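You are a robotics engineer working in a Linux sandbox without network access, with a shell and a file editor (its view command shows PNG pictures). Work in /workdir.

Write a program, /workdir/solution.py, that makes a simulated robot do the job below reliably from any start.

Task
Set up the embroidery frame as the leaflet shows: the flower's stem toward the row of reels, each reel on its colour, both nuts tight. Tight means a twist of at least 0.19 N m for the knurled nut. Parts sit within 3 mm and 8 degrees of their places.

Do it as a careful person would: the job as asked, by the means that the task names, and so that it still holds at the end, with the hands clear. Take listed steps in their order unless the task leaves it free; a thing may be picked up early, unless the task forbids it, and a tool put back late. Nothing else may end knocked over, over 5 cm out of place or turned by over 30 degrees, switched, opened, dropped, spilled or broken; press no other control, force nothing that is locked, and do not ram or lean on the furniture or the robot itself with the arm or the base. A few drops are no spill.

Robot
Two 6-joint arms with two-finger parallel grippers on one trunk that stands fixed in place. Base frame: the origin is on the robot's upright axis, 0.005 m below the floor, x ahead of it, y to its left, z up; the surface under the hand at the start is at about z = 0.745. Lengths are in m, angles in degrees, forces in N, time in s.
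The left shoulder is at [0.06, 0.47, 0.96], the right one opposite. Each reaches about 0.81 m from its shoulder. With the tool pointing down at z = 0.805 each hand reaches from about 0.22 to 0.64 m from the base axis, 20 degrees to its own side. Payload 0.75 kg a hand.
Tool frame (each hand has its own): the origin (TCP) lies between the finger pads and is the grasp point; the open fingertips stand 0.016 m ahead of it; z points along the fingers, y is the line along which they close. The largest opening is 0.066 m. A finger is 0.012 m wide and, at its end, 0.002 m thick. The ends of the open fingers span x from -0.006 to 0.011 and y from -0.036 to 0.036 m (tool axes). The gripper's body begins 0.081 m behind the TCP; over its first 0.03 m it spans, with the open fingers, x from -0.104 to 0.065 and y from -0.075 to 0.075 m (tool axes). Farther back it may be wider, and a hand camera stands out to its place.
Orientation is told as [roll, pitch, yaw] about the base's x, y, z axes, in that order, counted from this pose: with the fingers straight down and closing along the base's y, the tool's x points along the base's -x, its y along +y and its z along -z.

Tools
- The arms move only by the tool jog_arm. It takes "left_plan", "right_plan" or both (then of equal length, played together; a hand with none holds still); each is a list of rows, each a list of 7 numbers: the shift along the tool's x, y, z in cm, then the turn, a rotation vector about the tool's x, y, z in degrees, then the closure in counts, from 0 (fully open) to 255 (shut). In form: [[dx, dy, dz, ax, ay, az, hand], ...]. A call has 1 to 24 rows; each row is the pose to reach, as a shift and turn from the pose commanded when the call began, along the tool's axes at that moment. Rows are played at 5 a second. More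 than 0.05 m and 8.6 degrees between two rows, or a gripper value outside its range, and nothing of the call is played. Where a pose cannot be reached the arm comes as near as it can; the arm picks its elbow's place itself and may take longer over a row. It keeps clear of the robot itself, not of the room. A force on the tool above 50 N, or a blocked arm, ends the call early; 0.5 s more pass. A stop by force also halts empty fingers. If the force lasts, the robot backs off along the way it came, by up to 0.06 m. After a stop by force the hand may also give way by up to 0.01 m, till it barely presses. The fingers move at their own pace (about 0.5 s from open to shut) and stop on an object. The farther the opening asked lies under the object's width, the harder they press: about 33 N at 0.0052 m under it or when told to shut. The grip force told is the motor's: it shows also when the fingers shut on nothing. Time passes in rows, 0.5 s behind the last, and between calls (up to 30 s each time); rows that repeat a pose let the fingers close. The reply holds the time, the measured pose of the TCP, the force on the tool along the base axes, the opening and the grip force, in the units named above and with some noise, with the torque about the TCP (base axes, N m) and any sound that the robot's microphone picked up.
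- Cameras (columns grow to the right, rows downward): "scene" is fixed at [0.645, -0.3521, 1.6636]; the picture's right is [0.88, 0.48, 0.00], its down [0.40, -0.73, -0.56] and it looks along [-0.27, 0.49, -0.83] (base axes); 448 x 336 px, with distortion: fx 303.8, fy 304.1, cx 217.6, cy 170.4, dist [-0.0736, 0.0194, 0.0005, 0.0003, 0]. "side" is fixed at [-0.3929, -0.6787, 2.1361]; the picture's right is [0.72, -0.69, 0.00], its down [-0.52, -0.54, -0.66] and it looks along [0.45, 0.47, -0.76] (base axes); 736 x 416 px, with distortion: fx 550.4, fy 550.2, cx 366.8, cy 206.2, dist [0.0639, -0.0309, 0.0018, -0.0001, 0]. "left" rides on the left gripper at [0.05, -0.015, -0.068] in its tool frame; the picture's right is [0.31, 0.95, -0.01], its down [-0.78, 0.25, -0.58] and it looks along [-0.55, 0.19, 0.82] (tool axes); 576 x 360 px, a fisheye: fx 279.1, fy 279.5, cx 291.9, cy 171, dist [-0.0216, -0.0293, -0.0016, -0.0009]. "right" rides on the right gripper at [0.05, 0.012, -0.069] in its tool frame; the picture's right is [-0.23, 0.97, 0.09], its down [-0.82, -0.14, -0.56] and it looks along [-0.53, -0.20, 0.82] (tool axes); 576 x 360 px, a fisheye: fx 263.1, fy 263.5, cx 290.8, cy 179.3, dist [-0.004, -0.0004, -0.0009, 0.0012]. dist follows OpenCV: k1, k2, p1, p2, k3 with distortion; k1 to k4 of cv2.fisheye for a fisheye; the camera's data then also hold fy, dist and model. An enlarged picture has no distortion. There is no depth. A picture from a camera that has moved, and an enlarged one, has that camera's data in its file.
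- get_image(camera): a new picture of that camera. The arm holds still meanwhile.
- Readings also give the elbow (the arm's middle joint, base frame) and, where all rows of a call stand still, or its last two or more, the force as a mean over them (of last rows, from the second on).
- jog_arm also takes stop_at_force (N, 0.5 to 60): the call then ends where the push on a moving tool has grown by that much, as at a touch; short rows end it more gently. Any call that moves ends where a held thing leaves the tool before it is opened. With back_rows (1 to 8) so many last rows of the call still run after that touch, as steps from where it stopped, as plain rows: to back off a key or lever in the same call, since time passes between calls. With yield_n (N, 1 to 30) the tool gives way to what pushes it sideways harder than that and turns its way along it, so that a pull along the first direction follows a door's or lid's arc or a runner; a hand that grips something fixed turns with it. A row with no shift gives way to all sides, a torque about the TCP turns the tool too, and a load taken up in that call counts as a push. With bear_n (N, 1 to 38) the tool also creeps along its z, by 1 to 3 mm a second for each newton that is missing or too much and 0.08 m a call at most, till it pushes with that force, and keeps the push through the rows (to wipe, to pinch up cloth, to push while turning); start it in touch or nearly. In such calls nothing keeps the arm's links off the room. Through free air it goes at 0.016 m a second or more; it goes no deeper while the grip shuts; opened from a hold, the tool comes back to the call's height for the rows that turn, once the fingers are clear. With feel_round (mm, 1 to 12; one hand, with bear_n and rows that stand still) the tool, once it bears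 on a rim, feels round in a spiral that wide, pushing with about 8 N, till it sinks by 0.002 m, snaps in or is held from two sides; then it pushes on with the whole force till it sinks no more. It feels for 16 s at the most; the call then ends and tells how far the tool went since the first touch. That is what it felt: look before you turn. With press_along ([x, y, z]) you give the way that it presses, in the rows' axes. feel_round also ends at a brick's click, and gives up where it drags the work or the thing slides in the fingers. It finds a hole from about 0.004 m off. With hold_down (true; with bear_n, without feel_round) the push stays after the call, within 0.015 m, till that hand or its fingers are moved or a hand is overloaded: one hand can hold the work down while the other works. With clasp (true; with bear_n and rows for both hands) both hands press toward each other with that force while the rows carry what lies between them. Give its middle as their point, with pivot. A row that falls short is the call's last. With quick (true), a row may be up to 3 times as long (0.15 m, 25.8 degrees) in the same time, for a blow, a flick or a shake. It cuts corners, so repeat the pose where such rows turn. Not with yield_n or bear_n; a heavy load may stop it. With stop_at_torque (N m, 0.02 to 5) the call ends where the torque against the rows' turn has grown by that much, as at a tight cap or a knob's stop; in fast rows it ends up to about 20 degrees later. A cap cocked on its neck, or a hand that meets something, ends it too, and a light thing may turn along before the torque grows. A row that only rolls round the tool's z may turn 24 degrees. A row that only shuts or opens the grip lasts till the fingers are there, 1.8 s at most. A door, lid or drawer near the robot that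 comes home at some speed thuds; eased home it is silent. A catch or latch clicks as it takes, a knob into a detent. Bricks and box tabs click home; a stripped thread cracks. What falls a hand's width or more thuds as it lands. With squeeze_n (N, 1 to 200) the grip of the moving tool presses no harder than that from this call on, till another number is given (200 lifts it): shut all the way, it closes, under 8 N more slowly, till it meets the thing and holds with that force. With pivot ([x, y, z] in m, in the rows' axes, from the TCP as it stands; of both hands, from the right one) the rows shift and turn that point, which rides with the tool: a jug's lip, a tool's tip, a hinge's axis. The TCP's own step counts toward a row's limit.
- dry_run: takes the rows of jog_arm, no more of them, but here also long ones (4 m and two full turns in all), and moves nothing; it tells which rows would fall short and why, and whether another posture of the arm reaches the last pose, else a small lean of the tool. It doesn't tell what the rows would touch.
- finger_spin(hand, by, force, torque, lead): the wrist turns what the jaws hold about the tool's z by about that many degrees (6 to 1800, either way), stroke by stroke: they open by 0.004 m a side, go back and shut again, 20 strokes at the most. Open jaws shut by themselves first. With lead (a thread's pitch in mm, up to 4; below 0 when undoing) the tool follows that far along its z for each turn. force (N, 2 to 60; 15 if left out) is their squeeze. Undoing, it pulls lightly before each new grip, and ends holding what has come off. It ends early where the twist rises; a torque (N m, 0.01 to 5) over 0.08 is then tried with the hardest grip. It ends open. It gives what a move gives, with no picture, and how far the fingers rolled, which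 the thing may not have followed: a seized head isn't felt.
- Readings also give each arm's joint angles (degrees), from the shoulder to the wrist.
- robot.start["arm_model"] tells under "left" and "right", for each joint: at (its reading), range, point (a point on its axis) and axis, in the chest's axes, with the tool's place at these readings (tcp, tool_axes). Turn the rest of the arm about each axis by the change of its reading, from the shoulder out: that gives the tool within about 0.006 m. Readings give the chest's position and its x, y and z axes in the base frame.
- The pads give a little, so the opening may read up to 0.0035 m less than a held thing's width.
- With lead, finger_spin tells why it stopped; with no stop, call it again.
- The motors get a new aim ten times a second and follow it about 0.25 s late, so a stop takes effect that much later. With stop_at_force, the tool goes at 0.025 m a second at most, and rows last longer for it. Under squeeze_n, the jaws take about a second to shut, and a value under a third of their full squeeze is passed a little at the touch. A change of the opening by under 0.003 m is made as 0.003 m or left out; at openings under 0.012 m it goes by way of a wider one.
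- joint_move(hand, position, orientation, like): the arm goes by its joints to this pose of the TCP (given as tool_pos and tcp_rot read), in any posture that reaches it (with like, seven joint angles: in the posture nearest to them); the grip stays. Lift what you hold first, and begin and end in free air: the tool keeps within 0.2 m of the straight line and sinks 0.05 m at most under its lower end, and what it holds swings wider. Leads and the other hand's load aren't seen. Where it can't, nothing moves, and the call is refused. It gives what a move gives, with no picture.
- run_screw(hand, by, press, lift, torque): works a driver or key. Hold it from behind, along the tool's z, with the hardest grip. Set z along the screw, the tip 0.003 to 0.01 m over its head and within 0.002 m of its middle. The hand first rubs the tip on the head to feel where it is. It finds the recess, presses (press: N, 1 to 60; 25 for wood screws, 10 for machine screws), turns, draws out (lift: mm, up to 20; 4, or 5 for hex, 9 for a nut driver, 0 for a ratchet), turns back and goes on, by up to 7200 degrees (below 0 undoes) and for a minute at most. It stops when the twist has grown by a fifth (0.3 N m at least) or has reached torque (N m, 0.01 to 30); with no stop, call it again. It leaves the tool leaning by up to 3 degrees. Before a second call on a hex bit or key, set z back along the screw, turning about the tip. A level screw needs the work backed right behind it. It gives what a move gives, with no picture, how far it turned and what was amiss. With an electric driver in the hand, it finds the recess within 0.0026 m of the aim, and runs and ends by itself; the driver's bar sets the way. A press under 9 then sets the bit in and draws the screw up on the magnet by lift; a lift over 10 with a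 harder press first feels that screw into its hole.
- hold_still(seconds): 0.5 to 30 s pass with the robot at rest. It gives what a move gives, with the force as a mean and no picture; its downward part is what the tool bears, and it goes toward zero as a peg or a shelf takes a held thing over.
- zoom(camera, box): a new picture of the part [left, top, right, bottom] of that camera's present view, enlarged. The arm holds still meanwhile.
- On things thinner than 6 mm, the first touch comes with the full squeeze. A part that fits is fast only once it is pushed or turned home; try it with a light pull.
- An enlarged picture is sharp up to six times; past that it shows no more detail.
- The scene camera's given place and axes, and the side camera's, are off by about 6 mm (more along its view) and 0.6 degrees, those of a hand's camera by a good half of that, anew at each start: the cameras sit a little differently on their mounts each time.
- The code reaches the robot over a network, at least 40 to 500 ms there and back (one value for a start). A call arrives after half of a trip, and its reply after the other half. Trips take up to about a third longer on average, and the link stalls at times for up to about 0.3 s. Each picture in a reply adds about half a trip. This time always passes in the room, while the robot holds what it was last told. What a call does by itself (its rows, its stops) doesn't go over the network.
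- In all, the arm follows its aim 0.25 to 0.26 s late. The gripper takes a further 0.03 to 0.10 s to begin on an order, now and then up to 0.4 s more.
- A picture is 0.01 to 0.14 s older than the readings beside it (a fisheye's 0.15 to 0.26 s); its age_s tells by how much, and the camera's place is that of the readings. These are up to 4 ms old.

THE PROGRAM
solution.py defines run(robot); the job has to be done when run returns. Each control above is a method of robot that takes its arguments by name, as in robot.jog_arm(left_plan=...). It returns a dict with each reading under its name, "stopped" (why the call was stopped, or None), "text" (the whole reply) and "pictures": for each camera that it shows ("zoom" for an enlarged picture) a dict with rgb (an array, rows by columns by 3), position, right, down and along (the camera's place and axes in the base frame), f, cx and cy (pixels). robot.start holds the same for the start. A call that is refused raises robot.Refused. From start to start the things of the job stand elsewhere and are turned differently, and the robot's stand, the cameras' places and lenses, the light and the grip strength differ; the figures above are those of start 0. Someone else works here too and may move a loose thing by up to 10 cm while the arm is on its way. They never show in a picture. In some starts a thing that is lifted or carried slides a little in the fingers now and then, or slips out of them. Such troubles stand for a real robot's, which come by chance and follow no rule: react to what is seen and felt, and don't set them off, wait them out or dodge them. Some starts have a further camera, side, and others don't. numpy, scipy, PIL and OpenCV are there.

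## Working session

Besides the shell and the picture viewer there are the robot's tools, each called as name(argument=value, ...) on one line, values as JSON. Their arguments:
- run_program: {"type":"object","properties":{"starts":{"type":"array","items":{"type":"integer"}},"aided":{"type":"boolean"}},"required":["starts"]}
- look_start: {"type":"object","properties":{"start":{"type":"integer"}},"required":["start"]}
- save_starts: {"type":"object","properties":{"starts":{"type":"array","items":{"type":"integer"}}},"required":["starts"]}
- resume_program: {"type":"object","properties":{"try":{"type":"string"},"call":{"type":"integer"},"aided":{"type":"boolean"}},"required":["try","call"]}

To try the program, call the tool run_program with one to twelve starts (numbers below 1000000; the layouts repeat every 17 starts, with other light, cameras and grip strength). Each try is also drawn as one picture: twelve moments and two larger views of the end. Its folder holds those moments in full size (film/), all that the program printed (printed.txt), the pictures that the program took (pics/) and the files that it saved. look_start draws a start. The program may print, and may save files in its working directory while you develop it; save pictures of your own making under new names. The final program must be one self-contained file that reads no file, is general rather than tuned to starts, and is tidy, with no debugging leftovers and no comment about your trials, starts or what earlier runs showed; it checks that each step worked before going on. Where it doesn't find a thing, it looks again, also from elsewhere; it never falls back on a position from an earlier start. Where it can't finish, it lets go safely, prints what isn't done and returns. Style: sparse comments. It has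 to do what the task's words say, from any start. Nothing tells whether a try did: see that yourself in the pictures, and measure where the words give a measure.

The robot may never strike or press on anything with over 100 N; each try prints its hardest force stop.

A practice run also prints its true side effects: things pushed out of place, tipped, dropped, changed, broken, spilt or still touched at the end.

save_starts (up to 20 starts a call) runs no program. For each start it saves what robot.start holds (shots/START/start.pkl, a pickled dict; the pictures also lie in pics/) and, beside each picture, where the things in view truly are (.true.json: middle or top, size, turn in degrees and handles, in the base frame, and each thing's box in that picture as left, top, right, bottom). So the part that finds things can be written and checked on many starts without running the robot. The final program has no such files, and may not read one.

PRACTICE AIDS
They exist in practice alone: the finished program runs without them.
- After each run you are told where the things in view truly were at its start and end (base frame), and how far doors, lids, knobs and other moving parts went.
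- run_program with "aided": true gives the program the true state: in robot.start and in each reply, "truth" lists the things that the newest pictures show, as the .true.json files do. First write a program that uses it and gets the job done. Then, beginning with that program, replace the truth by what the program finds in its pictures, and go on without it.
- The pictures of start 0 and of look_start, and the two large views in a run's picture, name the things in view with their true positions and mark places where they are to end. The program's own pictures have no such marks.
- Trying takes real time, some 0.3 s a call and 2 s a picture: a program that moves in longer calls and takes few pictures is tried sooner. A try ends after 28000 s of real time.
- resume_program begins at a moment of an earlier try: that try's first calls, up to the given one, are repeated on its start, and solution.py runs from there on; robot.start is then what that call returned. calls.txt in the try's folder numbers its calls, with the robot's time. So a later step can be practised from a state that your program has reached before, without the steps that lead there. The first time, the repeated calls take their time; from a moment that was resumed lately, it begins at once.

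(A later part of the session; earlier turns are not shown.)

```bash
cd /workdir && cat src/d_track.py src/e_world.py
```

```text
# ---------------------------------------------------------------- edges

OPPONENT = np.array([[.45, .45, .45], [1., -1., 0], [.55, .55, -1.1]], np.float32)


def cast(placed, rays):
    """Depth, colour and index of the body that each camera ray meets first."""
    depth = np.full(len(rays), np.inf)
    colour = np.tile(np.array(MAT, float), (len(rays), 1))
    owner = np.full(len(rays), -1)
    for i, (solids, T, scale) in enumerate(placed):
        eye, d = inverse(T)[:3, 3] / scale, rays @ T[:3, :3]
        for solid in solids:
            to = solid.middle - eye
            near = np.flatnonzero(to @ to - (d @ to) ** 2 < solid.reach ** 2)
            if len(near):
                t, on_top = solid.hit(eye, d[near])
                first = t * scale < depth[near]
                k = near[first]
                depth[k], colour[k], owner[k] = t[first] * scale, solid.colours[on_top[first].astype(int)], i
    return depth, colour, owner


def outline(shot, solids, T, scale):
    eye = inverse(T)[:3, 3] / scale
    pieces = [piece for s in solids for piece in s.edges(eye, 5 * norm(s.middle - eye) / shot.focal[0])]
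    return np.vstack([p for p, _ in pieces]), np.vstack([t for _, t in pieces])


class Edges:
    """The points of the models' edges that a picture should show, with the step of colour at each."""

    def __init__(self, shot, placed, wanted):
        columns = []
        for i in wanted:
            solids, T, scale = placed[i]
            points, tangents = outline(shot, *placed[i])
            P = apply(T, points * scale)
            k = np.flatnonzero(shot.shows(P))
            columns.append((np.full(len(k), i), points[k], P[k], tangents[k] @ T[:3, :3].T))
        owner, points, P, tangents = (np.concatenate(c) for c in zip(*columns))
        pixels = shot.project(P)
        normals = unit(shot.project(P + tangents * 1e-4) - pixels) @ np.array([[0, 1.], [-1., 0]])
        steps = np.array([-.6, .6, -1.8, 1.8])[:, None, None]
        depth, colour, _ = cast(placed, shot.rays((pixels + steps * normals).reshape(-1, 2)))
        shiny, stark = ((colour == kind).all(1).reshape(4, -1)[:2].any(0) for kind in (CHROME, BLACK))
        depth, colour = depth.reshape(4, -1), colour.reshape(4, -1, 3) @ OPPONENT.T
        step, wide_step = colour[1] - colour[0], colour[3] - colour[2]
        in_front = depth[:2].min(0) > norm(P) * (1 - 3 / shot.focal[0]) - .006
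        keep = in_front & (norm(step) > 18) & ((step * wide_step).sum(1) > 0)
        self.owner, self.points, self.shiny, self.stark = owner[keep], points[keep], shiny[keep], stark[keep]
        self.pixels, self.normals, self.range = pixels[keep], normals[keep], norm(P)[keep]
        before, after = (colour[:2, keep] + colour[2:, keep]) / 2
        # Either side of an edge may lie in shadow, but a finger's outline is always stark.
        self.steps = np.array([after - before, .45 * after - before, after - .45 * before])

    def search(self, shot, reach):
        """Offsets along the normals of the three best matching edges within reach, and their strengths."""
        width = int(np.max(reach)) + 2
        offsets = np.arange(-width, width + 1.)
        line = self.pixels[:, None] + offsets[:, None] * self.normals[:, None]
        along = self.normals[:, None, ::-1] * [1.5, -1.5]
        profile = sum(shot.sample(line + k * along) for k in (-1, 0, 1)) / 3 @ OPPONENT.T
        slope = (profile[:, 2:] - profile[:, :-2]) / 2
        # Beside a mirror, any step will do.
        score = np.array([*np.einsum('nkc,hnc->hnk', slope, unit(self.steps)), norm(slope) * self.shiny[:, None]])
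        left, mid, right = score[..., :-2], score[..., 1:-1], score[..., 2:]
        contrast = np.maximum([*norm(self.steps), 45 * self.shiny], 18)[..., None]
        peak = (mid > left) & (mid >= right) & (mid > 1.2 + .02 * contrast) & (mid > .5 * norm(slope[:, 1:-1]))
        peak &= np.abs(offsets[2:-2]) <= np.reshape(reach, (-1, 1))
        peak[1:] &= mid[1:] > .85 * norm(slope[:, 1:-1])
        peak[1:3] &= ~self.stark[:, None]
        strength = peak * np.minimum(mid / (.16 * contrast), 1 + .01 * mid / contrast)
        strength *= np.reshape([1, .8, .8, .6], (4, 1, 1))
        place = offsets[2:-2] + .5 * (left - right) / np.minimum(left - 2 * mid + right, -1e-6)
        place, strength = np.take_along_axis(place, strength.argmax(0)[None], 0)[0], strength.max(0)
        best = np.argsort(-strength, 1)[:, :3]
        strength = np.take_along_axis(strength, best, 1)
        return np.where(strength > 0, np.take_along_axis(place, best, 1), 1e3), strength


# ---------------------------------------------------------------- the estimate of the scene

AREA, CELL = np.array([[.1, -.75], [.95, .8]]), .01
CELLS = lattice(*AREA, CELL)


def spread(across, up, tilt, turn):
    """Standard deviations of a pose, from mm and degrees."""
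    return np.array([across * MM, across * MM, up * MM, tilt * DEG, tilt * DEG, turn * DEG])


def adjoint(T):
    A = np.zeros((6, 6))
    A[:3, :3] = A[3:, 3:] = T[:3, :3]
    A[:3, 3:] = np.cross(T[:3, 3], T[:3, :3].T).T
    return A


def gravity(hand, q):
    """Approximate torque of the arm's own weight on each joint."""
    points, axes, T = chain(hand, q)
    masses = ((.8, .3 * points[1] + .7 * points[2], 2), (.75, .38 * points[2] + .62 * points[3], 3),
              (1., points[3] + T[:3, 2] * .09, 6))
    lever = sum(mass * 9.8 * (centre - np.array(points)) * (np.arange(6) < joints)[:, None]
                for mass, centre, joints in masses)
    axes = np.array(axes)
    return lever[:, 0] * axes[:, 1] - lever[:, 1] * axes[:, 0]


def matched(scores):
    return [item for item, (share, count) in scores.items() if share > .38 and count >= 8]


class Body:
    """A part. Its parent is None (the table), the name of a hand, or the base."""

    def __init__(self, kind, slot):
        self.kind, self.slot, self.solids = kind, slot, SHAPES[kind]
        self.parent, self.local, self.missed = None, None, False

    @property
    def known(self):
        return self.local is not None


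class World:
    WOBBLE = spread(.35, .35, .08, .08)

    def __init__(self):
        self.x, self.P, self.random = np.zeros(0), np.zeros((0, 0)), np.random.default_rng(0)
        self.common = self._allot([.06, .012])
        self.cameras = {name: self._allot(spread(5, 10, .6, .6)) for name in ('scene', 'side')}
        self.cameras.update({hand: self._allot(spread(2.5, 5, .4, .4)) for hand in HANDS})
        self.stand = {hand: self._allot(spread(5, 3, .15, .05)) for hand in HANDS}
        self.offset = {hand: self._allot(np.array([1.5, 1, 1, 2.5, 2.5, 2.5]) * DEG) for hand in HANDS}
        self.flex = {hand: self._allot(np.array([0, .04, .08, .5, .5, 0]) * DEG) for hand in HANDS}
        self.wobble = {hand: self._allot(self.WOBBLE) for hand in HANDS}
        self.pads = {(hand, side): self._allot(spread(.5, .7, .3, .3)) for hand in HANDS for side in FINGERS}
        self.first_doubt = self.P.copy()
        kinds = ['base', 'leaflet', 'cradle', 'ring', 'hoop', 'cushion', *FLOSS, 'post', 'post', 'nut', 'nut']
        self.bodies = [Body(kind, self._allot(np.zeros(6))) for kind in kinds]
        self.base = self.bodies[0]
        self.read, self.joints, self.width, self.mount, self.gain = {}, {}, {}, {}, {}
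        self.pegs, self.anchored, self.mat = (), set(), np.zeros(CELLS.shape[:2], bool)

    @contextlib.contextmanager
    def trial(self):
        """Undoes the changes made within it, unless the function that it gives is called."""
        x, P, kept = self.x.copy(), self.P.copy(), []
        places = [(body.parent, body.local, body.missed) for body in self.bodies]
        yield lambda: kept.append(True) or True
        if not kept:
            self.x, self.P = x, P
            for body, place in zip(self.bodies, places):
                body.parent, body.local, body.missed = place

    def _allot(self, sigmas):
        slot = slice(len(self.x), len(self.x) + len(sigmas))
        self.x, self.P = np.pad(self.x, (0, len(sigmas))), np.pad(self.P, (0, len(sigmas)))
        self.loosen(slot, sigmas)
        return slot

    def loosen(self, slot, sigmas, frame=None):
        root = np.diag(sigmas) if frame is None else adjoint(frame) * sigmas
        self.P[slot, slot] += root @ root.T

    def forget(self, slot, sigmas, kept=0.):
        self.x[slot] *= kept
        self.P[slot] *= kept
        self.P[:, slot] *= kept
        self.loosen(slot, np.multiply(sigmas, np.sqrt(1 - kept * kept)))

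    @property
    def scale(self):
        return 1 + self.x[0]

    @property
    def table(self):
        return .743 + self.x[1]

    def size(self, body):
        return 1. if body.kind == 'leaflet' else self.scale

    def all(self, kind):
        return [body for body in self.bodies if body.kind == kind]

    def moved(self, hand, read, joints, width):
        if hand in self.read:
            self.forget(self.wobble[hand], self.WOBBLE, .95 * np.exp(-norm(joints - self.joints[hand]) / .5))
        self.read[hand], self.joints[hand], self.width[hand] = read, joints, width

    def footing(self, hand):
        return pose(SHOULDER[hand]) @ twist(self.x[self.stand[hand]]) @ pose(-SHOULDER[hand])

    def bend(self, hand, q):
        """By how much the joints' true angles exceed their readings."""
        return self.x[self.offset[hand]] + self.x[self.flex[hand]] * gravity(hand, q)

    def tool_at(self, hand, q):
        return self.footing(hand) @ forward(hand, q + self.bend(hand, q))

    def _linked(self, T, J, local, slot):
        T = T @ local @ twist(self.x[slot])
        J = J.copy()
        J[:, slot] = adjoint(T)
        return T, J

    def _frame(self, item):
        """The pose of the table (None), a hand or a body, and its derivative by the state."""
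        if isinstance(item, Body):
            local = item.local
            if isinstance(item.parent, Body):
                local = pose(local[:3, 3] * self.scale, local[:3, :3])
            T, J = self._frame(item.parent)
            if isinstance(item.parent, Body):
                J[:3, 0] += T[:3, :3] @ item.local[:3, 3]
            return self._linked(T, J, local, item.slot)
        J = np.zeros((6, len(self.x)))
        if item is None:
            J[2, 1] = 1
            return pose(UP * self.table), J
        q = self.joints[item]
        points, axes, _ = chain(item, q)
        J[:, self.offset[item]] = np.c_[np.cross(points, axes), axes].T
        J[:, self.flex[item]] = J[:, self.offset[item]] * gravity(item, q)
        J[:, self.stand[item]] = adjoint(pose(SHOULDER[item]))
        return self._linked(self.tool_at(item, q), J, inverse(forward(item, q)) @ self.read[item], self.wobble[item])

    def pose(self, item):
        return self._frame(item)[0]

    def _eye(self, shot):
        slot = self.cameras[shot.camera]
        if shot.camera in HANDS:
            return self._linked(*self._frame(shot.camera), self.mount[shot.camera], slot)
        return self._linked(np.eye(4), np.zeros((6, len(self.x))), shot.told, slot)

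    def eye(self, shot):
        return self._eye(shot)[0]

    def put(self, body, parent, T, sigmas):
        local = inverse(self.pose(parent)) @ T
        if isinstance(parent, Body):
            local[:3, 3] /= self.scale
        body.parent, body.local, body.missed = parent, local, False
        self.forget(body.slot, np.zeros(6))
        self.jolt(body, sigmas)

    def jolt(self, body, sigmas):
        """Allows for a body having moved, along the table's axes."""
        self.loosen(body.slot, sigmas, pose(R=self.pose(body)[:3, :3].T))

    def unlearn(self):
        """Doubts all that was learnt, except for what is on the base."""
        count = len(self.first_doubt)
        self.P[:count] = self.P[:, :count] = 0
        self.P[:count, :count] = self.first_doubt
        self.anchored, self.base.missed = set(), True
        for body in self.bodies[1:]:
            if body.parent is not self.base:
                body.parent = body.local = None

    def doubt(self, a, b, point):
        """The largest standard deviation of a's level position against b, at a point."""
        J = self._frame(a)[1] - self._frame(b)[1]
        J = (J[:3] + np.cross(J[3:].T, point).T)[:2]
        return np.sqrt(np.linalg.eigvalsh(J @ self.P @ J.T)[-1])

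    def scene(self, shot):
        """The things that a picture may show, their models in its frame, and their derivatives."""
        eye, J_eye = self._eye(shot)
        frames = [(body, body.solids, self.size(body), self._frame(body)) for body in self.bodies if body.known]
        for hand in HANDS:
            T, J = self._frame(hand)
            frames += [(hand, solids, 1., self._linked(T, J, pose([0, side * self.width[hand] / 2, 0]),
                                                       self.pads[hand, side])) for side, solids in FINGERS.items()]
            frames += [(None, solids, 1., (link, J)) for solids, link in self.links(hand, T, hand != shot.camera)]
        frames.append((None, PLATFORM, 1., (np.eye(4), J_eye)))
        back = inverse(eye)
        A = adjoint(back)
        return ([item for item, *_ in frames], [(solids, back @ T, scale) for _, solids, scale, (T, _) in frames],
                [A @ (J - J_eye) for *_, (_, J) in frames])

    def in_sight(self, shot, body):
        """The share of a body that a camera can see."""
        items, placed, _ = self.scene(shot)
        _, T, scale = placed[items.index(body)]
        P = apply(T, np.vstack([solid.skin(.01) for solid in body.solids]) * scale * .97)
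        return np.mean(shot.shows(P, 10) & (cast(placed, unit(P))[2] == items.index(body)))

    def links(self, hand, tool, with_hand=True):
        q = self.joints[hand]
        points = chain(hand, q)[0]
        return [(LINKS[0], pose(points[1], rot_z(q[0]) @ rot_y(q[1]))),
                (LINKS[1], pose(points[2], rot_z(q[0]) @ rot_y(q[1] + q[2])))] + [(LINKS[2], tool)] * with_hand

    def _rows(self, shot, edges, items, placed, jacobians):
        H = np.zeros((len(edges.owner), len(self.x)))
        for i in set(edges.owner):
            k = edges.owner == i
            _, T, scale = placed[i]
            P = apply(T, edges.points[k] * scale)
            shifts = (shot.project(P[:, None] + np.eye(3) * 1e-5) - edges.pixels[k][:, None]) / 1e-5
            g = np.einsum('nij,nj->ni', shifts, edges.normals[k])
            H[k] = np.c_[g, np.cross(P, g)] @ jacobians[i]
            if isinstance(items[i], Body) and items[i].kind != 'leaflet':
                H[k, 0] += (g * (P - T[:3, 3])).sum(1) / scale
        return H

    def shifted(self, shot, shift):
        """The state in which a camera sees the scene as if that were moved by shift."""
        x, eye, slot = self.x.copy(), self.eye(shot), self.cameras[shot.camera]
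        T = twist(x[slot]) @ inverse(shift @ eye) @ eye
        x[slot] = np.r_[T[:3, 3], rotvec(T[:3, :3])]
        return x

    def fit(self, shot, chosen, limit=45, start=None):
        """Moves the state to fit the chosen things' edges; tells (share matched, points) for each.

        Edges are sought up to limit pixels from where they are in the starting state.
        """
        prior, shrink = self.x, 1.
        self.x = prior if start is None else start
        while True:
            items, placed, jacobians = self.scene(shot)
            edges = Edges(shot, placed, [i for i, item in enumerate(items) if item in chosen])
            if len(edges.owner) < 6:
                self.x = prior
                return {}
            H = self._rows(shot, edges, items, placed, jacobians)
            grain = np.hypot(.7, .15 * MM * shot.focal[0] / edges.range)
            slack = np.minimum(3 * np.sqrt(np.maximum((H @ self.P * H).sum(1), 0)), limit) * shrink
            offsets, strength = edges.search(shot, 3.5 * grain + slack)
            offsets = offsets + (H @ (self.x - prior))[:, None]
            crowd = 1 + np.bincount(edges.owner)[edges.owner] / 40
            rows = np.arange(len(H))
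            for part in (.5, .35, .25, .15, .1):
                sigma = np.maximum(grain, part * slack)
                miss = (offsets - (H @ (self.x - prior))[:, None]) / sigma[:, None]
                weights = strength / (1 + miss ** 2) ** 2
                best = weights.argmax(1)
                match = weights[rows, best]
                weighted = H.T * (match / sigma ** 2 / crowd)
                A = np.eye(len(prior)) + self.P @ (weighted @ H)
                self.x = prior + np.linalg.solve(A, self.P @ (weighted @ offsets[rows, best]))
            if shrink < 1 and (slack < 4 * grain).all():
                break
            shrink *= .5
        self.P = np.linalg.solve(A, self.P)
        self.P = (self.P + self.P.T) / 2
        match = match / np.clip(strength[rows, best] + edges.stark, .5, 1)
        lit = shot.sample(edges.pixels[None]).mean(-1)[0] > 48
        owner = np.where((match > .3) | lit | edges.stark, np.take([items.index(i) for i in items], edges.owner), -1)
        scores = {}
        for i in set(owner) - {-1}:
            k = owner == i
            share = match[k].mean()
            if isinstance(items[i], Body):
                # The few edges that tell how a round thing is turned have to match as well.
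                telling = np.abs(H[k, items[i].slot.stop - 1]) * edges.range[k] / shot.focal[0] > .006
                share = min(share, match[k][telling].mean() + .15) if telling.sum() > 11 else share
            scores[items[i]] = share, k.sum()
        return scores

    def settle(self, shot, chosen, tries, enough=1., limit=45):
        """The best of several fits, begun as far apart as the state is in doubt."""
        x, P, results = self.x, self.P, []
        root = np.linalg.cholesky(P + np.eye(len(x)) * 1e-12)
        for k in range(tries):
            self.x, self.P = x, P
            start = x + root @ self.random.normal(size=len(x))
            scores = self.fit(shot, chosen, min(limit, 14), start) if k else self.fit(shot, chosen, limit)
            shares, counts = np.reshape(list(scores.values()), (-1, 2)).T
            results.append(((shares - .25) @ counts, -k, scores, self.x, self.P))
            if shares @ counts >= enough * counts.sum():
                break
        _, _, scores, self.x, self.P = max(results)
        return scores

    def observe(self, shot):
        """Takes in a picture, leaving out the things that it does not show where they should be."""
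        chosen = [body for body in self.bodies if body.known and body.kind != 'leaflet']
        chosen += [shot.camera] if shot.camera in HANDS else []
        x, P = self.x, self.P
        scores = self.settle(shot, chosen, 5, .58)
        good = matched(scores)
        if len(good) < len(scores):
            start, self.x, self.P = self.x, x, P
            if good:
                scores.update(self.fit(shot, good, 5, start))
        return scores
```

```bash
cd /workdir && cat src/f_find.py src/g_arm.py
```

```text
# ---------------------------------------------------------------- finding things

# For each kind: the height of the face that is sought, the grid (mm), the turns tried (degrees), its telling colour.
SIGNS = {
    'base': (23, 7, range(0, 180, 6), WOOD),
    'leaflet': (4, 7, range(-135, -44, 3), WHITE),
    'cradle': (11, 4, range(0, 180, 9), WOOD),
    'ring': (10, 4, range(0, 180, 9), DARK),
    'hoop': (6, 4, range(0, 360, 20), PETAL),
    'cushion': (24, 3, [0], RED),
    'post': (50, 2, [0], DARK),
    'nut': (15, 2, [0], CHROME),
    **{name: (38, 2, [0], SHAPES[name][1].colours[0]) for name in FLOSS},
}


def tones(rgb):
    return np.log(np.asarray(rgb, np.float32) + 25) @ np.array([[1, 0, 0], [-1, -1, 1], [0, 1, 0]], np.float32)


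def likeness(rgb, colour):
    """How well pixels have a colour, from 0 to 1. Small things come out paler than they are."""
    miss, hue = tones(rgb) - tones(colour), (tones(colour) - tones(MAT)) * [1, 1, 0]
    miss = miss - np.clip(miss @ hue / (hue @ hue + 1e-6), -.35, 0)[..., None] * hue
    return 1 / (1 + (norm(miss / ([.05, .07, .3] + .12 * np.abs(hue))) / 2.2) ** 4)


@functools.lru_cache(None)
def template(kind, turn):
    """A thing's colours from above with a margin of mat, and the weight of each."""
    height, step = SIGNS[kind][:2]
    half = step * (int(max(norm(s.middle[:2]) + s.reach for s in SHAPES[kind]) / MM / step) + 3)
    points = lattice([-half] * 2, [half + 1] * 2, step) * MM
    depth, colour, owner = (a.reshape(*points.shape[:2], -1) for a in cast(
        [(SHAPES[kind], pose(-UP * 50, rot_z(turn * DEG)), 1.)], unit(level(points, -50).reshape(-1, 3))))
    face = np.abs(50 - depth[..., 0] - height * MM) < .035
    margin = cv2.dilate(face.astype(np.uint8), cv2.getStructuringElement(cv2.MORPH_ELLIPSE, (7, 7)))
    weight = np.float32(face | (margin > 0) & (owner[..., 0] < 0))
    return cv2.GaussianBlur(colour, (0, 0), .7), weight / weight.sum()


def concordance(rgb, colours, weight):
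    """How well the contrasts about each point of a picture agree with a template's, up to 1."""
    picture, pattern = (tones(c) * np.float32([2, 1.3, 1]) for c in (rgb, colours))
    pattern -= (pattern * weight[..., None]).sum((0, 1))
    common = sum(cv2.filter2D(picture[..., c], -1, pattern[..., c] * weight) for c in range(3))
    variance = cv2.filter2D((picture ** 2).sum(-1), -1, weight) - (cv2.filter2D(picture, -1, weight) ** 2).sum(-1)
    return 2 * common / (variance + (pattern ** 2 * weight[..., None]).sum())


class Sight:
    """A picture with its colours balanced on the mat, set against the estimate."""

    def __init__(self, world, shot):
        self.world, self.shot = world, shot
        pixels = lattice([0, 0], shot.size + 3, 4)
        rays, eye = shot.rays(pixels), world.eye(shot)
        self.items, placed, _ = world.scene(shot)
        depth, self.expected, self.owner = (a.reshape(*rays.shape[:2], *a.shape[1:])
                                            for a in cast(placed, rays.reshape(-1, 3)))
        self.rays = rays @ eye[:3, :3].T
        depth = np.minimum(depth, (world.table - eye[2, 3]) / np.minimum(self.rays[..., 2], -1e-6))
        self.ground = eye[:3, 3] + self.rays * depth[..., None]
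        self.rgb = shot.sample(pixels) * shot.shows(rays)[..., None]
        middle = (np.abs(self.ground[..., :2] - [.5, .05]) < [.27, .5]).all(-1)
        rgb = self.rgb[middle & (self.owner < 0) & (self.rgb[..., 1] > 65)]
        if len(rgb) > 400:
            purple = (.35 * rgb[:, 0] + .65 * rgb[:, 2]) / rgb[:, 1]
            world.gain[shot.camera] = MAT / np.median(rgb[purple > np.quantile(purple, .85) - .03], 0)
        self.gain = world.gain.get(shot.camera, 1.)

    def colours(self, points, ignored=()):
        """The colours at a grid of points, and where the picture has a clear view of them."""
        P = apply(inverse(self.world.eye(self.shot)), points)
        pixels = self.shot.project(P)
        cell = np.round(np.clip(pixels, 0, self.shot.size - 1) / 4).astype(int)
        blocks = np.array([item not in ignored for item in self.items] + [False])
        return self.shot.sample(pixels) * self.gain, self.shot.shows(P) & ~blocks[self.owner[cell[..., 1], cell[..., 0]]]

    def chart(self):
        """Notes where the mat lies bare."""
        rgb, clear = self.colours(level(CELLS, self.world.table))
        self.world.mat |= clear & (np.maximum(likeness(rgb, MAT), likeness(rgb * 1.4, MAT)) > .75)

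    def candidates(self, kind, ignored):
        height, step, turns, colour = SIGNS[kind]
        size, table = MM * (1 if kind == 'leaflet' else self.world.scale), self.world.table
        points = lattice(*AREA, step * size)
        rgb, clear = self.colours(level(points, table + height * size), ignored)
        x, y, w, h = cv2.boundingRect(cv2.dilate(clear.astype(np.uint8), np.ones((9, 9))))
        if not w:
            return
        rgb[~clear] = MAT
        rgb, points = rgb[y:y + h, x:x + w], points[y:y + h, x:x + w]
        scores = np.array([concordance(rgb, *template(kind, turn)) for turn in turns])
        best = scores.max(0)
        peaks = np.argwhere((best == cv2.dilate(best, np.ones((9, 9)))) & (best > .35))
        for i, j in sorted(peaks, key=lambda p: -best[p[0], p[1]])[:3 if len(turns) > 1 else 7]:
            yield pose([*points[i, j], table], rot_z(turns[scores[:, i, j].argmax()] * DEG))

    def agreement(self, body):
        """How well the picture has the body's telling colour, over how many pixels, and its share in view."""
        items, placed, _ = self.world.scene(self.shot)
        i = items.index(body)
        solids, T, scale = placed[i]
        corners = self.shot.project(apply(T, outline(self.shot, solids, T, scale)[0] * scale))
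        low, high = np.clip([corners.min(0), corners.max(0)], -self.shot.size, 2 * self.shot.size)
        step = max((high - low).max() / 45, 1)
        pixels = lattice(low, high + 1, step).reshape(-1, 2)
        rays = self.shot.rays(pixels)
        _, colour, owner = cast(placed, rays)
        shown = (owner == i) & self.shot.shows(rays)
        telling = shown & (colour == SIGNS[body.kind][3]).all(1)
        if not telling.any():
            return 0, 0, 0
        rgb = self.shot.sample(pixels[None, telling]) * self.gain
        like = {kind: likeness(rgb, SIGNS[kind][3]).mean() for kind in (FLOSS if body.kind in FLOSS else [body.kind])}
        return (2 * like[body.kind] - sum(like.values()), telling.sum() * step ** 2,
                shown.sum() / (cast([placed[i]], rays)[2] == 0).sum())

    def peg_colours(self, T):
        """The colours under the pegs of a base at this pose, if they show there."""
        points = level(np.array(PEGS)[:, None] + circle(12, 12), BOARD_TOP) * MM * self.world.scale
        rgb, clear = self.colours(apply(T, points), self.world.bodies)
        shares = {name: (likeness(rgb, colour) * clear).mean(1) for name, colour in FLOSS.items()}
        order = max(itertools.permutations(FLOSS), key=lambda o: sum(shares[n][i] for i, n in enumerate(o)))
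        return order if np.median([shares[n][i] for i, n in enumerate(order)]) > .5 else None

    def flower(self, T, body):
        """The hoop's pose, turned to where its bloom is seen."""
        points = lattice([-45, -45], [46, 46], 2)
        rgb, clear = self.colours(apply(T, level(points, 1.5) * MM * self.world.scale), [body])
        x, y = (points * (likeness(rgb, PETAL) * clear * (norm(points) < 45))[..., None]).sum((0, 1))
        return T @ pose(R=rot_z(np.arctan2(-x, y)))

    def confirms(self, body, start=None):
        world, T = self.world, self.world.pose(body)
        slack = (30 if body.kind in ('base', 'leaflet') else 2.5 * SIGNS[body.kind][1]) * MM
        limit = slack * self.shot.focal[0] / norm(T[:3, 3] - world.eye(self.shot)[:3, 3])
        share, count = world.fit(self.shot, [body], limit, start).get(body, (0, 0))
        if share < .5 or count < 14:
            return False
        like, area, in_view = self.agreement(body)
        return like > .5 and area > 30 and in_view > (.35 if body is world.base and world.pegs else .55)

    def find(self, body):
        """Looks for a body anywhere on the table."""
        for T in self.candidates(body.kind, [body]):
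            if body.kind == 'leaflet' and abs(T[1, 3] - self.world.pose(self.world.base)[1, 3]) > .4:
                continue
            with self.world.trial() as keep:
                self.world.put(body, None, T, spread(40, 0, 0, 10 if len(SIGNS[body.kind][2]) > 1 else 0))
                if body.kind == 'hoop':
                    self.confirms(body)
                    self.world.put(body, None, self.flower(self.world.pose(body), body), spread(40, 0, 0, 10))
                if self.agreement(body)[0] > .25 and self.confirms(body):
                    return keep()
        return False

    def retrieve(self, body, loosen):
        """Looks for a body near where it was, after a function has widened the doubt about it."""
        with self.world.trial() as keep:
            loosen()
            share, count = self.world.settle(self.shot, [body], 20, .75, 60).get(body, (0, 0))
            return count >= 14 and share > (.45 if self.agreement(body)[0] > .3 else .6) and keep()

    def anchor(self):
        """Finds the base, and with it a camera's error, however large."""
        world, base = self.world, self.world.base
        for T in [*self.candidates('base', world.bodies), *([world.pose(base)] if base.known else [])]:
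            for T in (T, T @ pose(R=rot_z(np.pi))):
                if base.known and abs(heading(T @ inverse(world.pose(base)))) > (80 if base.missed else 25) * DEG:
                    continue
                with world.trial() as keep:
                    if not base.known or base.missed:
                        world.put(base, None, T, spread(40, 0, 0, 10))
                    if self.confirms(base, world.shifted(self.shot, T @ inverse(world.pose(base)))):
                        order = world.pegs or self.peg_colours(world.pose(base))
                        if order:
                            world.pegs, base.solids = order, base_solids(order)
                            world.anchored.add(self.shot.camera)
                            return keep()
        return False


# ---------------------------------------------------------------- moving the arms

OPEN = .066


class Trouble(Exception):
    """A step did not work."""


def tool_pose(position, yaw, tilt=0.):
    """The tool pointing down, tilted toward the direction yaw, in which its camera looks."""
    return pose(position, rot_z(yaw) @ rot_y(-tilt) @ DOWN)


def beside_shoulder(hand, inward, distance, height, tilt=0., look=None):
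    side = -np.sign(SHOULDER[hand][1]) * DEG
    place = SHOULDER[hand] + rot_z(side * inward)[0] * [distance, -distance, 0]
    return tool_pose([*place[:2], height], side * (inward if look is None else look), tilt * DEG)


def jacobian(hand, q, point):
    points, axes, _ = chain(hand, q)
    return np.c_[np.cross(axes, point - np.array(points)), axes].T


def gap(A, B):
    """The shift and turn, in base axes, from pose A to pose B."""
    return np.r_[B[:3, 3] - A[:3, 3], rotvec(B[:3, :3] @ A[:3, :3].T)]


def between(A, B, step=.008):
    d = gap(A, B)
    n = int(max(norm(d[:3]) / step, norm(d[3:]) / (3 * DEG))) + 1
    return [pose(A[:3, 3] + d[:3] * k / n, rot(d[3:] * k / n) @ A[:3, :3]) for k in range(1, n + 1)]


def swing(hand, start, end, step=.028):
    length = norm(forward(hand, end)[:3, 3] - forward(hand, start)[:3, 3])
    n = int(1.3 * max(length / step, np.abs(end - start).max() / (6 * DEG))) + 1
    t = np.arange(1, n + 1) / n
    return list(start + np.outer(t - .1 * np.sin(2 * np.pi * t), end - start))


class Arm:
    """Drives one arm joint by joint, allowing for each joint's sag and friction."""
    SCATTER = np.array([.07, .12, .2, .15, .22, .2]) * DEG
    JUMP = np.array([.07, .06, .26, .13, .22, .13]) * DEG

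    def __init__(self, rig, hand):
        self.rig, self.world, self.hand = rig, rig.world, hand
        self.command, self.synchronous, self.bias, self.opening = None, False, np.zeros(6), OPEN

    @property
    def q(self):
        return self.world.joints[self.hand]

    @property
    def tool(self):
        return self.world.pose(self.hand)

    @property
    def width(self):
        return self.world.width[self.hand]

    def solve(self, T):
        q = joints_for(self.hand, inverse(self.world.footing(self.hand)) @ T)
        return q - self.world.bend(self.hand, q)

    def _aim(self, q, direction):
        load = gravity(self.hand, q)
        sag = np.array([0, .14, .07, 0, .03, 0]) + load * [0, .15, .062, .65, .35, 0]
        friction = np.array([.17, .55, .4, .13, .23, .2]) + np.abs(load) * [0, .072, 0, 0, 0, 0]
        return q + (direction * friction - sag) * DEG - self.bias

    def synchronise(self):
        """Gives the arm a known command near where it stands, which has to be in free air."""
        T = forward(self.hand, self._aim(self.q, 0))
        angles = Rotation.from_matrix(T[:3, :3] @ DOWN).as_euler('xyz', degrees=True)
        try:
            self.rig.call('joint_move', hand=self.hand, position=T[:3, 3].tolist(), orientation=angles.tolist())
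        except Trouble:
            T = T if self.command is None else self.command
        self.command, self.synchronous = T, True

    def send(self, poses, **options):
        """Plays commanded poses; tells why they were stopped, if they were."""
        rows, last = [], self.command
        for T in poses:
            d = gap(last, T)
            rows += between(last, T, .04) if norm(d[:3]) > .048 or norm(d[3:]) > 8.4 * DEG else [T]
            last = T
        closure = float(np.clip(255 * (1 - self.opening / OPEN), 0, 255))
        for k in range(0, len(rows), 24):
            steps = [inverse(self.command) @ T for T in rows[k:k + 24]]
            plan = [[*(T[:3, 3] * 100).tolist(), *(rotvec(T[:3, :3]) / DEG).tolist(), closure] for T in steps]
            stopped = self.rig.call('jog_arm', **{self.hand + '_plan': plan}, **options)['stopped']
            if stopped:
                self.command, self.synchronous = forward(self.hand, self._aim(self.q, 0)), False
                return stopped
            self.command = rows[k:k + 24][-1]
        return None

    def follow(self, path, learn=True, jump=0., **options):
        last, direction, poses = self.q, np.zeros(6), []
        for q in path:
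            direction = np.where(np.abs(q - last) > .01 * DEG, np.sign(q - last), direction)
            poses.append(forward(self.hand, self._aim(q, direction) - direction * jump))
            last = q
        stopped = self.send(poses + poses[-1:], **options)
        if stopped and 'torque' not in stopped:
            raise Trouble(f'the {self.hand} arm was {stopped}')
        if learn and self.synchronous:
            miss = (self.q - last) * np.abs(direction)
            self.bias += .15 * miss + .7 * (miss - np.clip(miss, -2.5 * self.SCATTER, 2.5 * self.SCATTER))
            self.bias = np.clip(self.bias, -4 * DEG, 4 * DEG)
        return stopped

    def along(self, poses, **options):
        return self.follow(np.array([self.solve(T) for T in poses]) + self.q - self.solve(self.tool), **options)

    def line(self, target, step=.008, **options):
        self.along(between(self.tool, target, step), **options)

    def grip(self, opening, **options):
        self.opening = opening
        self.send([self.command] * 2, **options)

    def nudge(self, error, point, weights, fixed=()):
        """Takes out an error of the pose about a point, with as few joints as are worth moving."""
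        J, wish = weights @ jacobian(self.hand, self.q, point), weights @ error
        noise = (J ** 2).sum(0) * self.SCATTER ** 2
        best = (np.inf, None)
        free = [j for j in range(6) if j not in fixed]
        for used in itertools.chain.from_iterable(itertools.combinations(free, n + 1) for n in range(len(free))):
            used = list(used)
            step = np.zeros(6)
            damping = np.eye(len(used)) / (5 * DEG) ** 2
            step[used] = np.linalg.solve(J[:, used].T @ J[:, used] + damping, J[:, used].T @ wish)
            step = np.sign(step) * np.maximum(np.abs(step), 1.2 * self.JUMP)
            cost = norm(wish - J @ step) ** 2 + .3 * noise[used].sum() + norm(step / (5 * DEG)) ** 2
            if cost < best[0]:
                best = cost, step
        self.follow([self.q + best[1]], jump=self.JUMP)


class Rig:
    """The robot, with every reading and picture passed on to the estimate."""

    def __init__(self, robot):
        self.robot, self.world, self.last = robot, World(), {}
        self._note(robot.start)
        self.lenses = {name: Shot(name, data) for name, data in robot.start['pictures'].items()}
        self.fixed = [name for name in ('side', 'scene') if name in self.lenses]
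        for hand in HANDS:
            self.lenses[hand] = self.lenses.get(hand) or self.picture(hand)
            self.world.mount[hand] = inverse(self.world.read[hand]) @ self.lenses[hand].told
        self.arms = {hand: Arm(self, hand) for hand in HANDS}

    def _note(self, reply):
        self.last.update(reply)
        for hand, mirror in zip(HANDS, (-1, 1)):
            if hand + '_tool_pos' in reply:
                R = Rotation.from_euler('xyz', reply[hand + '_tcp_rot'], degrees=True).as_matrix() @ DOWN
                read = pose(reply[hand + '_tool_pos'], R)
                q = np.delete(reply[hand + '_joint angles'], 2) * DEG * [mirror, 1, 1, mirror, 1, mirror]
                # The tool's reading is finer than those of the joints.
                weights = np.repeat([1 / (.05 * MM), 1 / (.03 * DEG)], 3)
                J = weights[:, None] * jacobian(hand, q, read[:3, 3])
                miss = weights * gap(forward(hand, q), read)
                q += np.linalg.solve(J.T @ J + np.eye(6) / (.06 * DEG) ** 2, J.T @ miss)
                self.world.moved(hand, read, q, reply[hand + '_gripper_width'])

    def call(self, name, **arguments):
        try:
            reply = getattr(self.robot, name)(**arguments)
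        except self.robot.Refused as refusal:
            raise Trouble(f'{name} was refused ({refusal})') from refusal
        self._note(reply)
        return reply

    def picture(self, camera):
        return Shot(camera, self.call('get_image', camera=camera)['pictures'][camera])

    def close_up(self, camera, point, radius):
        """An enlarged picture of what lies within a radius of a point."""
        lens = self.lenses[camera]
        P = apply(inverse(self.world.eye(lens)), point)
        half = np.clip(radius * lens.focal[0] / norm(P), 30, lens.size[1] / 2)
        middle = np.clip(lens.project(P), half, lens.size - half)
        corners = np.r_[middle - half, middle + half].astype(int).tolist()
        return Shot(camera, self.call('zoom', camera=camera, box=corners)['pictures']['zoom'])
```

```bash
cd /workdir && cat src/h_plan.py src/i_scout.py
```

```text
# ---------------------------------------------------------------- planning

PAD = np.array([3.3, 0, 12]) * MM
CRUISE, FAR, STRETCH, NOTCH = .16, .06, .585, 7.5 * DEG
TILTS = np.array([0, 9, 18, 26, 33, 40, -9, -18, -26, -33]) * DEG
# For each kind: how high above its foot the fingertips end (mm), and into how many equal turns its places divide.
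HOLDS = {'cushion': (10.5, 24), 'post': (37.5, 24), 'nut': (3, 24), **dict.fromkeys(FLOSS, (19, 24)),
         'cradle': (5.3, 2), 'ring': (1.8, 2), 'hoop': (8.6, 1)}
WALLS = {'cradle': (66, 74), 'ring': (59, 74), 'hoop': (57, 64)}

Grasp = collections.namedtuple('Grasp', 'tool width cost')
Carry = collections.namedtuple('Carry', 'cost hand grasp source goal')


def grasps(kind, scale):
    """Ways to hold a part, as poses of the tool in the part's frame."""
    def pinch(x, angle, yaw, tip, width, cost):
        for tilt in TILTS:
            z = tip * scale + 3.7 * np.cos(tilt) + 5 * abs(np.sin(tilt))
            pad = PAD * [.25, 1, 1] if kind == 'nut' and not tilt else PAD
            tool = pose(R=rot_z(angle * DEG)) @ tool_pose([x * scale * MM, 0, z * MM], yaw * DEG, tilt) @ pose(-pad)
            yield Grasp(tool, width * scale * MM, cost + (tilt / (30 * DEG)) ** 2)

    tip = HOLDS[kind][0]
    if kind not in WALLS:
        return list(pinch(0, 0, 0, tip, 2 * RADIUS[kind], 0))
    inner, outer = WALLS[kind]
    angles = range(0, 360, 15) if kind == 'hoop' else range(30, 151, 15)
    return [grasp for angle in angles for yaw in (-90, 90)
            for grasp in pinch((inner + outer) / 2, angle, yaw, tip, outer - inner, 0)]


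def turns(T, count):
    return [T @ pose(R=rot_z(2 * np.pi * k / count)) for k in range(count)]


def strain(q):
    """The cost of a posture, infinite near the joints' limits and where the arm or wrist is straight."""
    _, shoulder, elbow, forearm, wrist, roll = q / DEG
    margins = ((elbow - 32) / 30, (150 - elbow) / 15, (68 - shoulder) / 8, (wrist - 14) / 20, (121 - wrist) / 12,
               (100 - abs(forearm)) / 60, (166 - abs(roll)) / 15)
    return np.inf if min(margins) < 0 else 1.5 * sum((1 - m) ** 2 for m in margins if m < 1) + (roll / 250) ** 2


def above(hand, T, height, stretch=STRETCH):
    """A pose higher up, drawn toward the shoulder if the arm needs that."""
    T = raised(T, height)
    wrist = T[:3, 3] - T[:3, 2] * HAND_LENGTH - SHOULDER[hand]
    T[:2, 3] -= unit(wrist[:2]) * max(0, norm(wrist[:2]) - np.sqrt(max(stretch ** 2 - wrist[2] ** 2, .04)))
    return T


@functools.lru_cache(None)
def hull(opening):
    """Points over the hand, and the room that each needs."""
    points = [solid.skin(spacing) + [0, side * opening / 2, 0]
              for side in FINGERS for solid, spacing in zip(FINGERS[side], (.008, .016, .05, .05, .02))]
    points = np.vstack(points + [solid.skin(.025) for solid in LINKS[2]])
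    return points, MM + .11 * np.hypot(15.7 * MM - points[:, 2], .6 * points[:, 0])


def distances(obstacles, points):
    flat = points.reshape(-1, 3)
    least = np.full(len(flat), FAR)
    for solids, T, scale in obstacles:
        local = apply(inverse(T), flat) / scale
        for solid in solids:
            offset = local - solid.middle
            near = np.flatnonzero(np.einsum('ij,ij->i', offset, offset) < (solid.reach + FAR) ** 2)
            if len(near):
                least[near] = np.minimum(least[near], solid.distance(local[near]) * scale)
    return least.reshape(points.shape[:-1])


class Planner:
    def __init__(self, world):
        self.world = world

    def obstacles(self, without=None):
        world = self.world
        bodies = [body for body in world.bodies if body.known and body is not without]
        return ([(body.solids, world.pose(body), world.size(body)) for body in bodies] + [(PLATFORM, np.eye(4), 1.)]
                + [(WALL, world.pose(body), 1.) for body in bodies if body.kind == 'leaflet'])

    def on_mat(self, points):
        cell = np.clip(np.round((points[..., :2] - AREA[0]) / CELL), 0, np.array(CELLS.shape[1::-1]) - 1).astype(int)
        return self.world.mat[cell[..., 1], cell[..., 0]]

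    def crowding(self, tools, opening, obstacles):
        """The cost of each pose of the hand for coming near things, or low over what is not the mat."""
        skin, room = hull(round(opening, 3))
        points = np.array([apply(T, skin) for T in tools])
        height = points[..., 2] - self.world.table
        free = distances(obstacles, points)
        ratio = (np.minimum(free, height) / room).min(1)
        strange = (height < .15) & (free == FAR) & ~self.on_mat(points)
        return np.where(ratio < .6, np.inf, 3 * np.maximum(1.7 - ratio, 0) ** 2) + 2 * strange.mean(1)

    def stances(self, hand, body, T, ways):
        """For each grasp, the least cost of holding a part at a place, and the turn of the part that has it."""
        options = turns(T, HOLDS[body.kind][1])
        tools = np.array(options)[None] @ np.array([grasp.tool for grasp in ways])[:, None]
        back, offset = inverse(self.world.footing(hand)), self.world.x[self.world.offset[hand]]
        lift = pose(UP * (.095 if body.kind == 'post' and T[2, 3] > self.world.table + .01 else .035))
        cost = np.array([[strain(joints_for(hand, back @ lift @ tool) - offset) for tool in row] for row in tools])
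        able = np.isfinite(cost)
        if able.any():
            obstacles = self.obstacles(body) + [(body.solids, T, self.world.scale)]
            cost[able] += [strain(joints_for(hand, back @ tool) - offset) for tool in tools[able]]
            cost[able] = cost[able] / 2 + self.crowding(tools[able], ways[0].width + .012, obstacles)
        return cost.min(1), [options[k] for k in cost.argmin(1)]

    def resting_places(self, body):
        """Free spots, on the mat or the base's board, that both arms may reach or that one reaches with ease."""
        world = self.world
        radius = RADIUS[body.kind] * MM * world.scale
        spots = level(CELLS.reshape(-1, 2), world.table)
        on_board = (np.abs(apply(inverse(world.pose(world.base)), spots)[:, :2]) < np.array([.115, .093])
                    * world.scale - radius).all(1) & (body.kind not in WALLS)
        borne = self.on_mat(spots[:, None, :2] + np.vstack([circle(radius + .015, 12), circle(radius / 2, 4)]))
        spots[on_board, 2] += BOARD_TOP * MM * world.scale
        spots = spots[on_board | (borne.mean(1) > .9)]
        column = np.vstack([level(circle(radius, int(radius / .004)), z) for z in (.008, .03, .06)])
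        obstacles = [(solids[1:] if solids is world.base.solids else solids, T, scale)
                     for solids, T, scale in self.obstacles(body)]
        free = distances(obstacles, spots[:, None] + column).min(1)
        low = spots[:, 2] == world.table
        board = [(world.base.solids[:1], world.pose(world.base), world.scale)]
        free[low] = np.minimum(free[low], distances(board, spots[low, None] + column).min(1))
        spots, free = spots[free > .012], free[free > .012]
        reach = np.array([norm(spots[:, :2] - SHOULDER[hand][:2]) for hand in HANDS])
        chosen = []
        for cost, count in ((reach.max(0), 8), (np.abs(reach.min(0) - .42), 9)):
            for k in np.argsort(cost - np.minimum(free, .035) + np.maximum(.3 - spots[:, 0], 0)):
                if len(chosen) < count and all(norm(spots[k] - other) > .035 for other in chosen):
                    chosen.append(spots[k])
        places = [T for spot in chosen for T in turns(pose(spot), 7 if body.kind in WALLS else 1)]
        skin = np.vstack([solid.skin(.01) for solid in body.solids]) * world.scale
        return [T for T in places if body.kind not in WALLS or distances(obstacles + board, apply(T, skin)).min() > .01]

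    def carry(self, body, goal):
        """The next carry on a part's way to its goal: straight there, or to where it is taken anew."""
        ways = grasps(body.kind, self.world.scale)
        own = np.array([grasp.cost for grasp in ways])

        def best(starts, ends):
            totals = {hand: starts[hand][0] + ends[hand][0] + own for hand in HANDS}
            hand = min(HANDS, key=lambda h: totals[h].min())
            k = totals[hand].argmin()
            return Carry(totals[hand][k], hand, ways[k], starts[hand][1][k], ends[hand][1][k])

        def at(T):
            return {hand: self.stances(hand, body, T, ways) for hand in HANDS}

        start, end = at(self.world.pose(body)), at(goal)
        first = best(start, end)
        cost, direct, detour = first.cost, True, 3
        for T in self.resting_places(body) if cost > detour else ():
            middle = at(T)
            leg = best(start, middle)
            total = detour + .7 * leg.cost + best(middle, end).cost
            if total < cost:
                cost, first, direct = total, leg, False
        if not np.isfinite(cost):
            raise Trouble(f'no arm can carry the {body.kind}')
        return first, direct

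    def sweep(self, arm, nut, tool, sense):
        """By how many notches a hand can turn about a nut from a pose."""
        tools = [turned(tool, self.world.pose(nut)[:3, 3], sense * k * NOTCH) for k in range(42)]
        path = np.array([arm.solve(T) for T in tools])
        cost = self.crowding(tools, .038, self.obstacles()) + [strain(q) for q in path]
        able = (cost[1:] < cost[0] + 1.5) & (np.abs(np.diff(path, axis=0)).max(1) < 2.5 * NOTCH)
        return np.argmin(np.append(able, False))

    def stroke(self, arms, nut, seat):
        """The arm, the first pose about the nut's foot, and the notches of the longest stroke on a seated nut."""
        ways, options = grasps('nut', self.world.scale), []
        with self.world.trial():
            self.world.put(nut, None, seat, np.zeros(6))
            for arm in arms:
                for grasp, cost, T in zip(ways, *self.stances(arm.hand, nut, seat, ways)):
                    if np.isfinite(cost):
                        tool = raised(T @ grasp.tool, MM)
                        back, on = (self.sweep(arm, nut, tool, sense) for sense in (1, -1))
                        first = pose(R=rot_z(back * NOTCH)) @ pose(-T[:3, 3]) @ tool
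                        options.append(((back + on) / (5 + cost + grasp.cost), arm, first, back + on))
        if not any(option[0] for option in options):
            raise Trouble('no arm can turn the nut')
        return max(options, key=lambda option: option[0])[1:]

    def route(self, arm, goal, load=None):
        """A path of the joints to a pose, both at carrying height, that keeps clear of things and the other arm."""
        world, hand = self.world, arm.hand
        other, = set(HANDS) - {hand}
        obstacles = self.obstacles(load) + [(solids, T, 1.) for solids, T in world.links(other, world.pose(other))]
        obstacles.append(([box(-20, 30, -70, 70, -70, 16, BLACK)], world.pose(other), 1.))
        skin = hull(OPEN)[0]
        if load:
            skin = np.vstack([skin] + [apply(inverse(arm.tool) @ world.pose(load), solid.skin(.02) * world.scale)
                                       for solid in load.solids])
        options = []
        for height, stretch in ((None, None), (.05, .53), (.08, .45), (.1, .38), (.18, .45)):
            vias = [arm.solve(above(hand, T, height, stretch)) for T in (arm.tool, goal)] if height else []
            stops = [arm.q] + [q for q in vias if np.isfinite(strain(q))] + [arm.solve(goal)]
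            path = [q for a, b in zip(stops, stops[1:]) for q in swing(hand, a, b)]
            free = distances(obstacles, np.array([apply(world.tool_at(hand, q), skin) for q in path])).min(1)
            if free.min() >= min(.03, .8 * free[0], .8 * free[-1]) > 0:
                return path
            options.append((free.min(), path))
        free, path = max(options, key=lambda option: option[0])
        if free < .006:
            raise Trouble(f'the {hand} arm has no free way')
        return path

    def vantage(self, arm, point, distance, aside=0., steepness=80.):
        """A pose from which the hand's camera sees a point between the fingertips."""
        camera = self.world.mount[arm.hand][:3, 3]
        sight = camera + unit(np.array([.008, 0, .016]) - camera) * distance
        toward = point - SHOULDER[arm.hand]
        options = []
        for turn, slope in itertools.product((aside, aside / 2, 0), range(35, 111, 5)):
            T = tool_pose(point, np.arctan2(toward[1], toward[0]) + turn * DEG, (63 - slope) * DEG) @ pose(-sight)
            cost = strain(arm.solve(T)) + ((slope - steepness) / 20) ** 2 + ((turn - aside) / 30) ** 2
            options.append((cost + (T[2, 3] < self.world.table + CRUISE) * 100, T))
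        obstacles = self.obstacles() + [(BACK, pose(UP * self.world.table), 1.)]
        for cost, T in sorted(options, key=lambda option: option[0]):
            if cost < 100 and distances(obstacles, apply(T, hull(OPEN)[0])).min() > .04:
                return T
        return None


# ---------------------------------------------------------------- looking about

class Scout:
    """Moves the cameras about and keeps the estimate of the table up to date."""
    SPOTS = ((.33, .3), (.56, .33), (.56, .08), (.28, .08), (.36, .52), (.68, .5))

    def __init__(self, robot):
        self.rig = Rig(robot)
        self.world, self.arms = self.rig.world, self.rig.arms
        self.planner, self.parked, self.given_up = Planner(self.world), set(), []

    def load(self, arm):
        return next((body for body in self.world.bodies if body.known and body.parent == arm.hand), None)

    def cruising(self, arm, T):
        load = self.load(arm)
        hang = arm.tool[2, 3] - self.world.pose(load)[2, 3] if load else .016
        return above(arm.hand, T, max(self.world.table + CRUISE + hang - T[2, 3], 0))

    def travel(self, arm, T):
        """Goes up to carrying height, across, and down to a pose."""
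        if norm(gap(arm.tool, self.cruising(arm, arm.tool))) > .01:
            arm.line(self.cruising(arm, arm.tool), .02)
        if not arm.synchronous:
            arm.synchronise()
        top = self.cruising(arm, T)
        self.parked.discard(arm.hand)
        arm.follow(self.planner.route(arm, top, self.load(arm)) + [arm.solve(P) for P in between(top, T, .016)])

    def park(self, arm):
        if arm.hand not in self.parked:
            self.travel(arm, beside_shoulder(arm.hand, 0, .27, 1.09, 18, 62))
            if arm.opening < OPEN:
                arm.grip(OPEN)
            self.parked.add(arm.hand)

    def use(self, hand):
        self.park(self.arms[HANDS[hand == 'left']])
        return self.arms[hand]

    def study(self, shot):
        """Takes in a picture and looks in it for what is missing; tells which things are where they were."""
        world = self.world
        if shot.camera not in world.anchored:
            if shot.camera in HANDS:
                world.settle(shot, [shot.camera], 30)
            if not Sight(world, shot).anchor():
                return []
        scores = world.observe(shot)
        shown, sight = matched(scores), Sight(world, shot)
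        if shot.camera in HANDS:
            sight.chart()
        for body in world.bodies if shot.camera in HANDS else world.all('leaflet'):
            share, count = scores.get(body, (0, 0))
            if body in shown:
                body.missed = False
            elif share < .25 and count >= 18 and body.parent is None and world.in_sight(shot, body) > .5:
                body.missed = True
            if (body.missed or not body.known) and (sight.anchor() if body is world.base else sight.find(body)):
                sight = Sight(world, shot)
        return shown

    def view(self, hand, point, distance, aside=0, steepness=80):
        T = self.planner.vantage(self.arms[hand], np.array(point), distance, aside, steepness)
        if T is None:
            return []
        arm = self.use(hand)
        self.travel(arm, T)
        if arm.opening < OPEN:
            arm.grip(OPEN)
        return self.study(self.rig.picture(hand))

    def calibrate(self, hand):
        """Learns an arm's errors from views of the base."""
        world, side, count = self.world, np.sign(SHOULDER[hand][1]), 0
        for y, distance, aside, steepness in ((.1, .48, 0, 72), (-.1, .4, 35, 55), (.25, .34, -30, 75), (0, .48, -15, 50),
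                                              (.1, .44, 50, 70), (.2, .4, 15, 60), (-.15, .44, -45, 62)):
            point = world.pose(world.base)[:3, 3] if world.base.known else (.44, y * side, world.table)
            world.anchored.discard(hand)
            count += world.base in self.view(hand, point, distance, aside * side, steepness)
            if count == 3:
                break
        if not count:
            raise Trouble(f'the {hand} camera does not find the base')
        world.anchored.add(hand)

    def search(self):
        """Looks for the things that are not where they were: about their last places, then all over the table."""
        world = self.world
        for body in world.bodies:
            if body.known and body.missed:
                point = np.append(world.pose(body)[:2, 3], world.table)
                hands = sorted(HANDS, key=lambda hand: norm(point - SHOULDER[hand]))
                for hand, way in itertools.product(hands, ((.36, 0, 68), (.27, 40, 55), (.27, -40, 80))):
                    if body.missed:
                        self.view(hand, point, *way)
                if body.missed and body is not world.base:
                    body.parent = body.local = None
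        for aside, steepness, distance in ((25, 62, .36), (-30, 75, .28), (0, 50, .42)):
            for (hand, side), (x, y) in itertools.product((('right', -1), ('left', 1)), self.SPOTS):
                if all(body.known or body in self.given_up for body in world.bodies):
                    return
                self.view(hand, (x, y * side, world.table), distance, aside * side, steepness)
        self.given_up = [body for body in world.bodies if not body.known]

    def survey(self):
        world = self.world
        for arm in self.arms.values():
            if arm.command is None:
                arm.synchronise()
        for arm in sorted(self.arms.values(), key=lambda arm: -arm.tool[2, 3]):
            self.park(arm)
        world.unlearn()
        self.given_up = []
        for hand, side in zip(HANDS, (1, -1)):
            self.overlook()
            self.calibrate(hand)
            for (x, y), aside in zip(self.SPOTS[:2], (-25, 20)):
                self.view(hand, (x, y * side + .07, world.table), .4, aside * side)
        self.overlook()
        self.search()

    def overlook(self):
        for camera in self.rig.fixed:
            if camera not in self.world.anchored:
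                self.study(self.rig.close_up(camera, (.54, .04, self.world.table + .03), .38))
```

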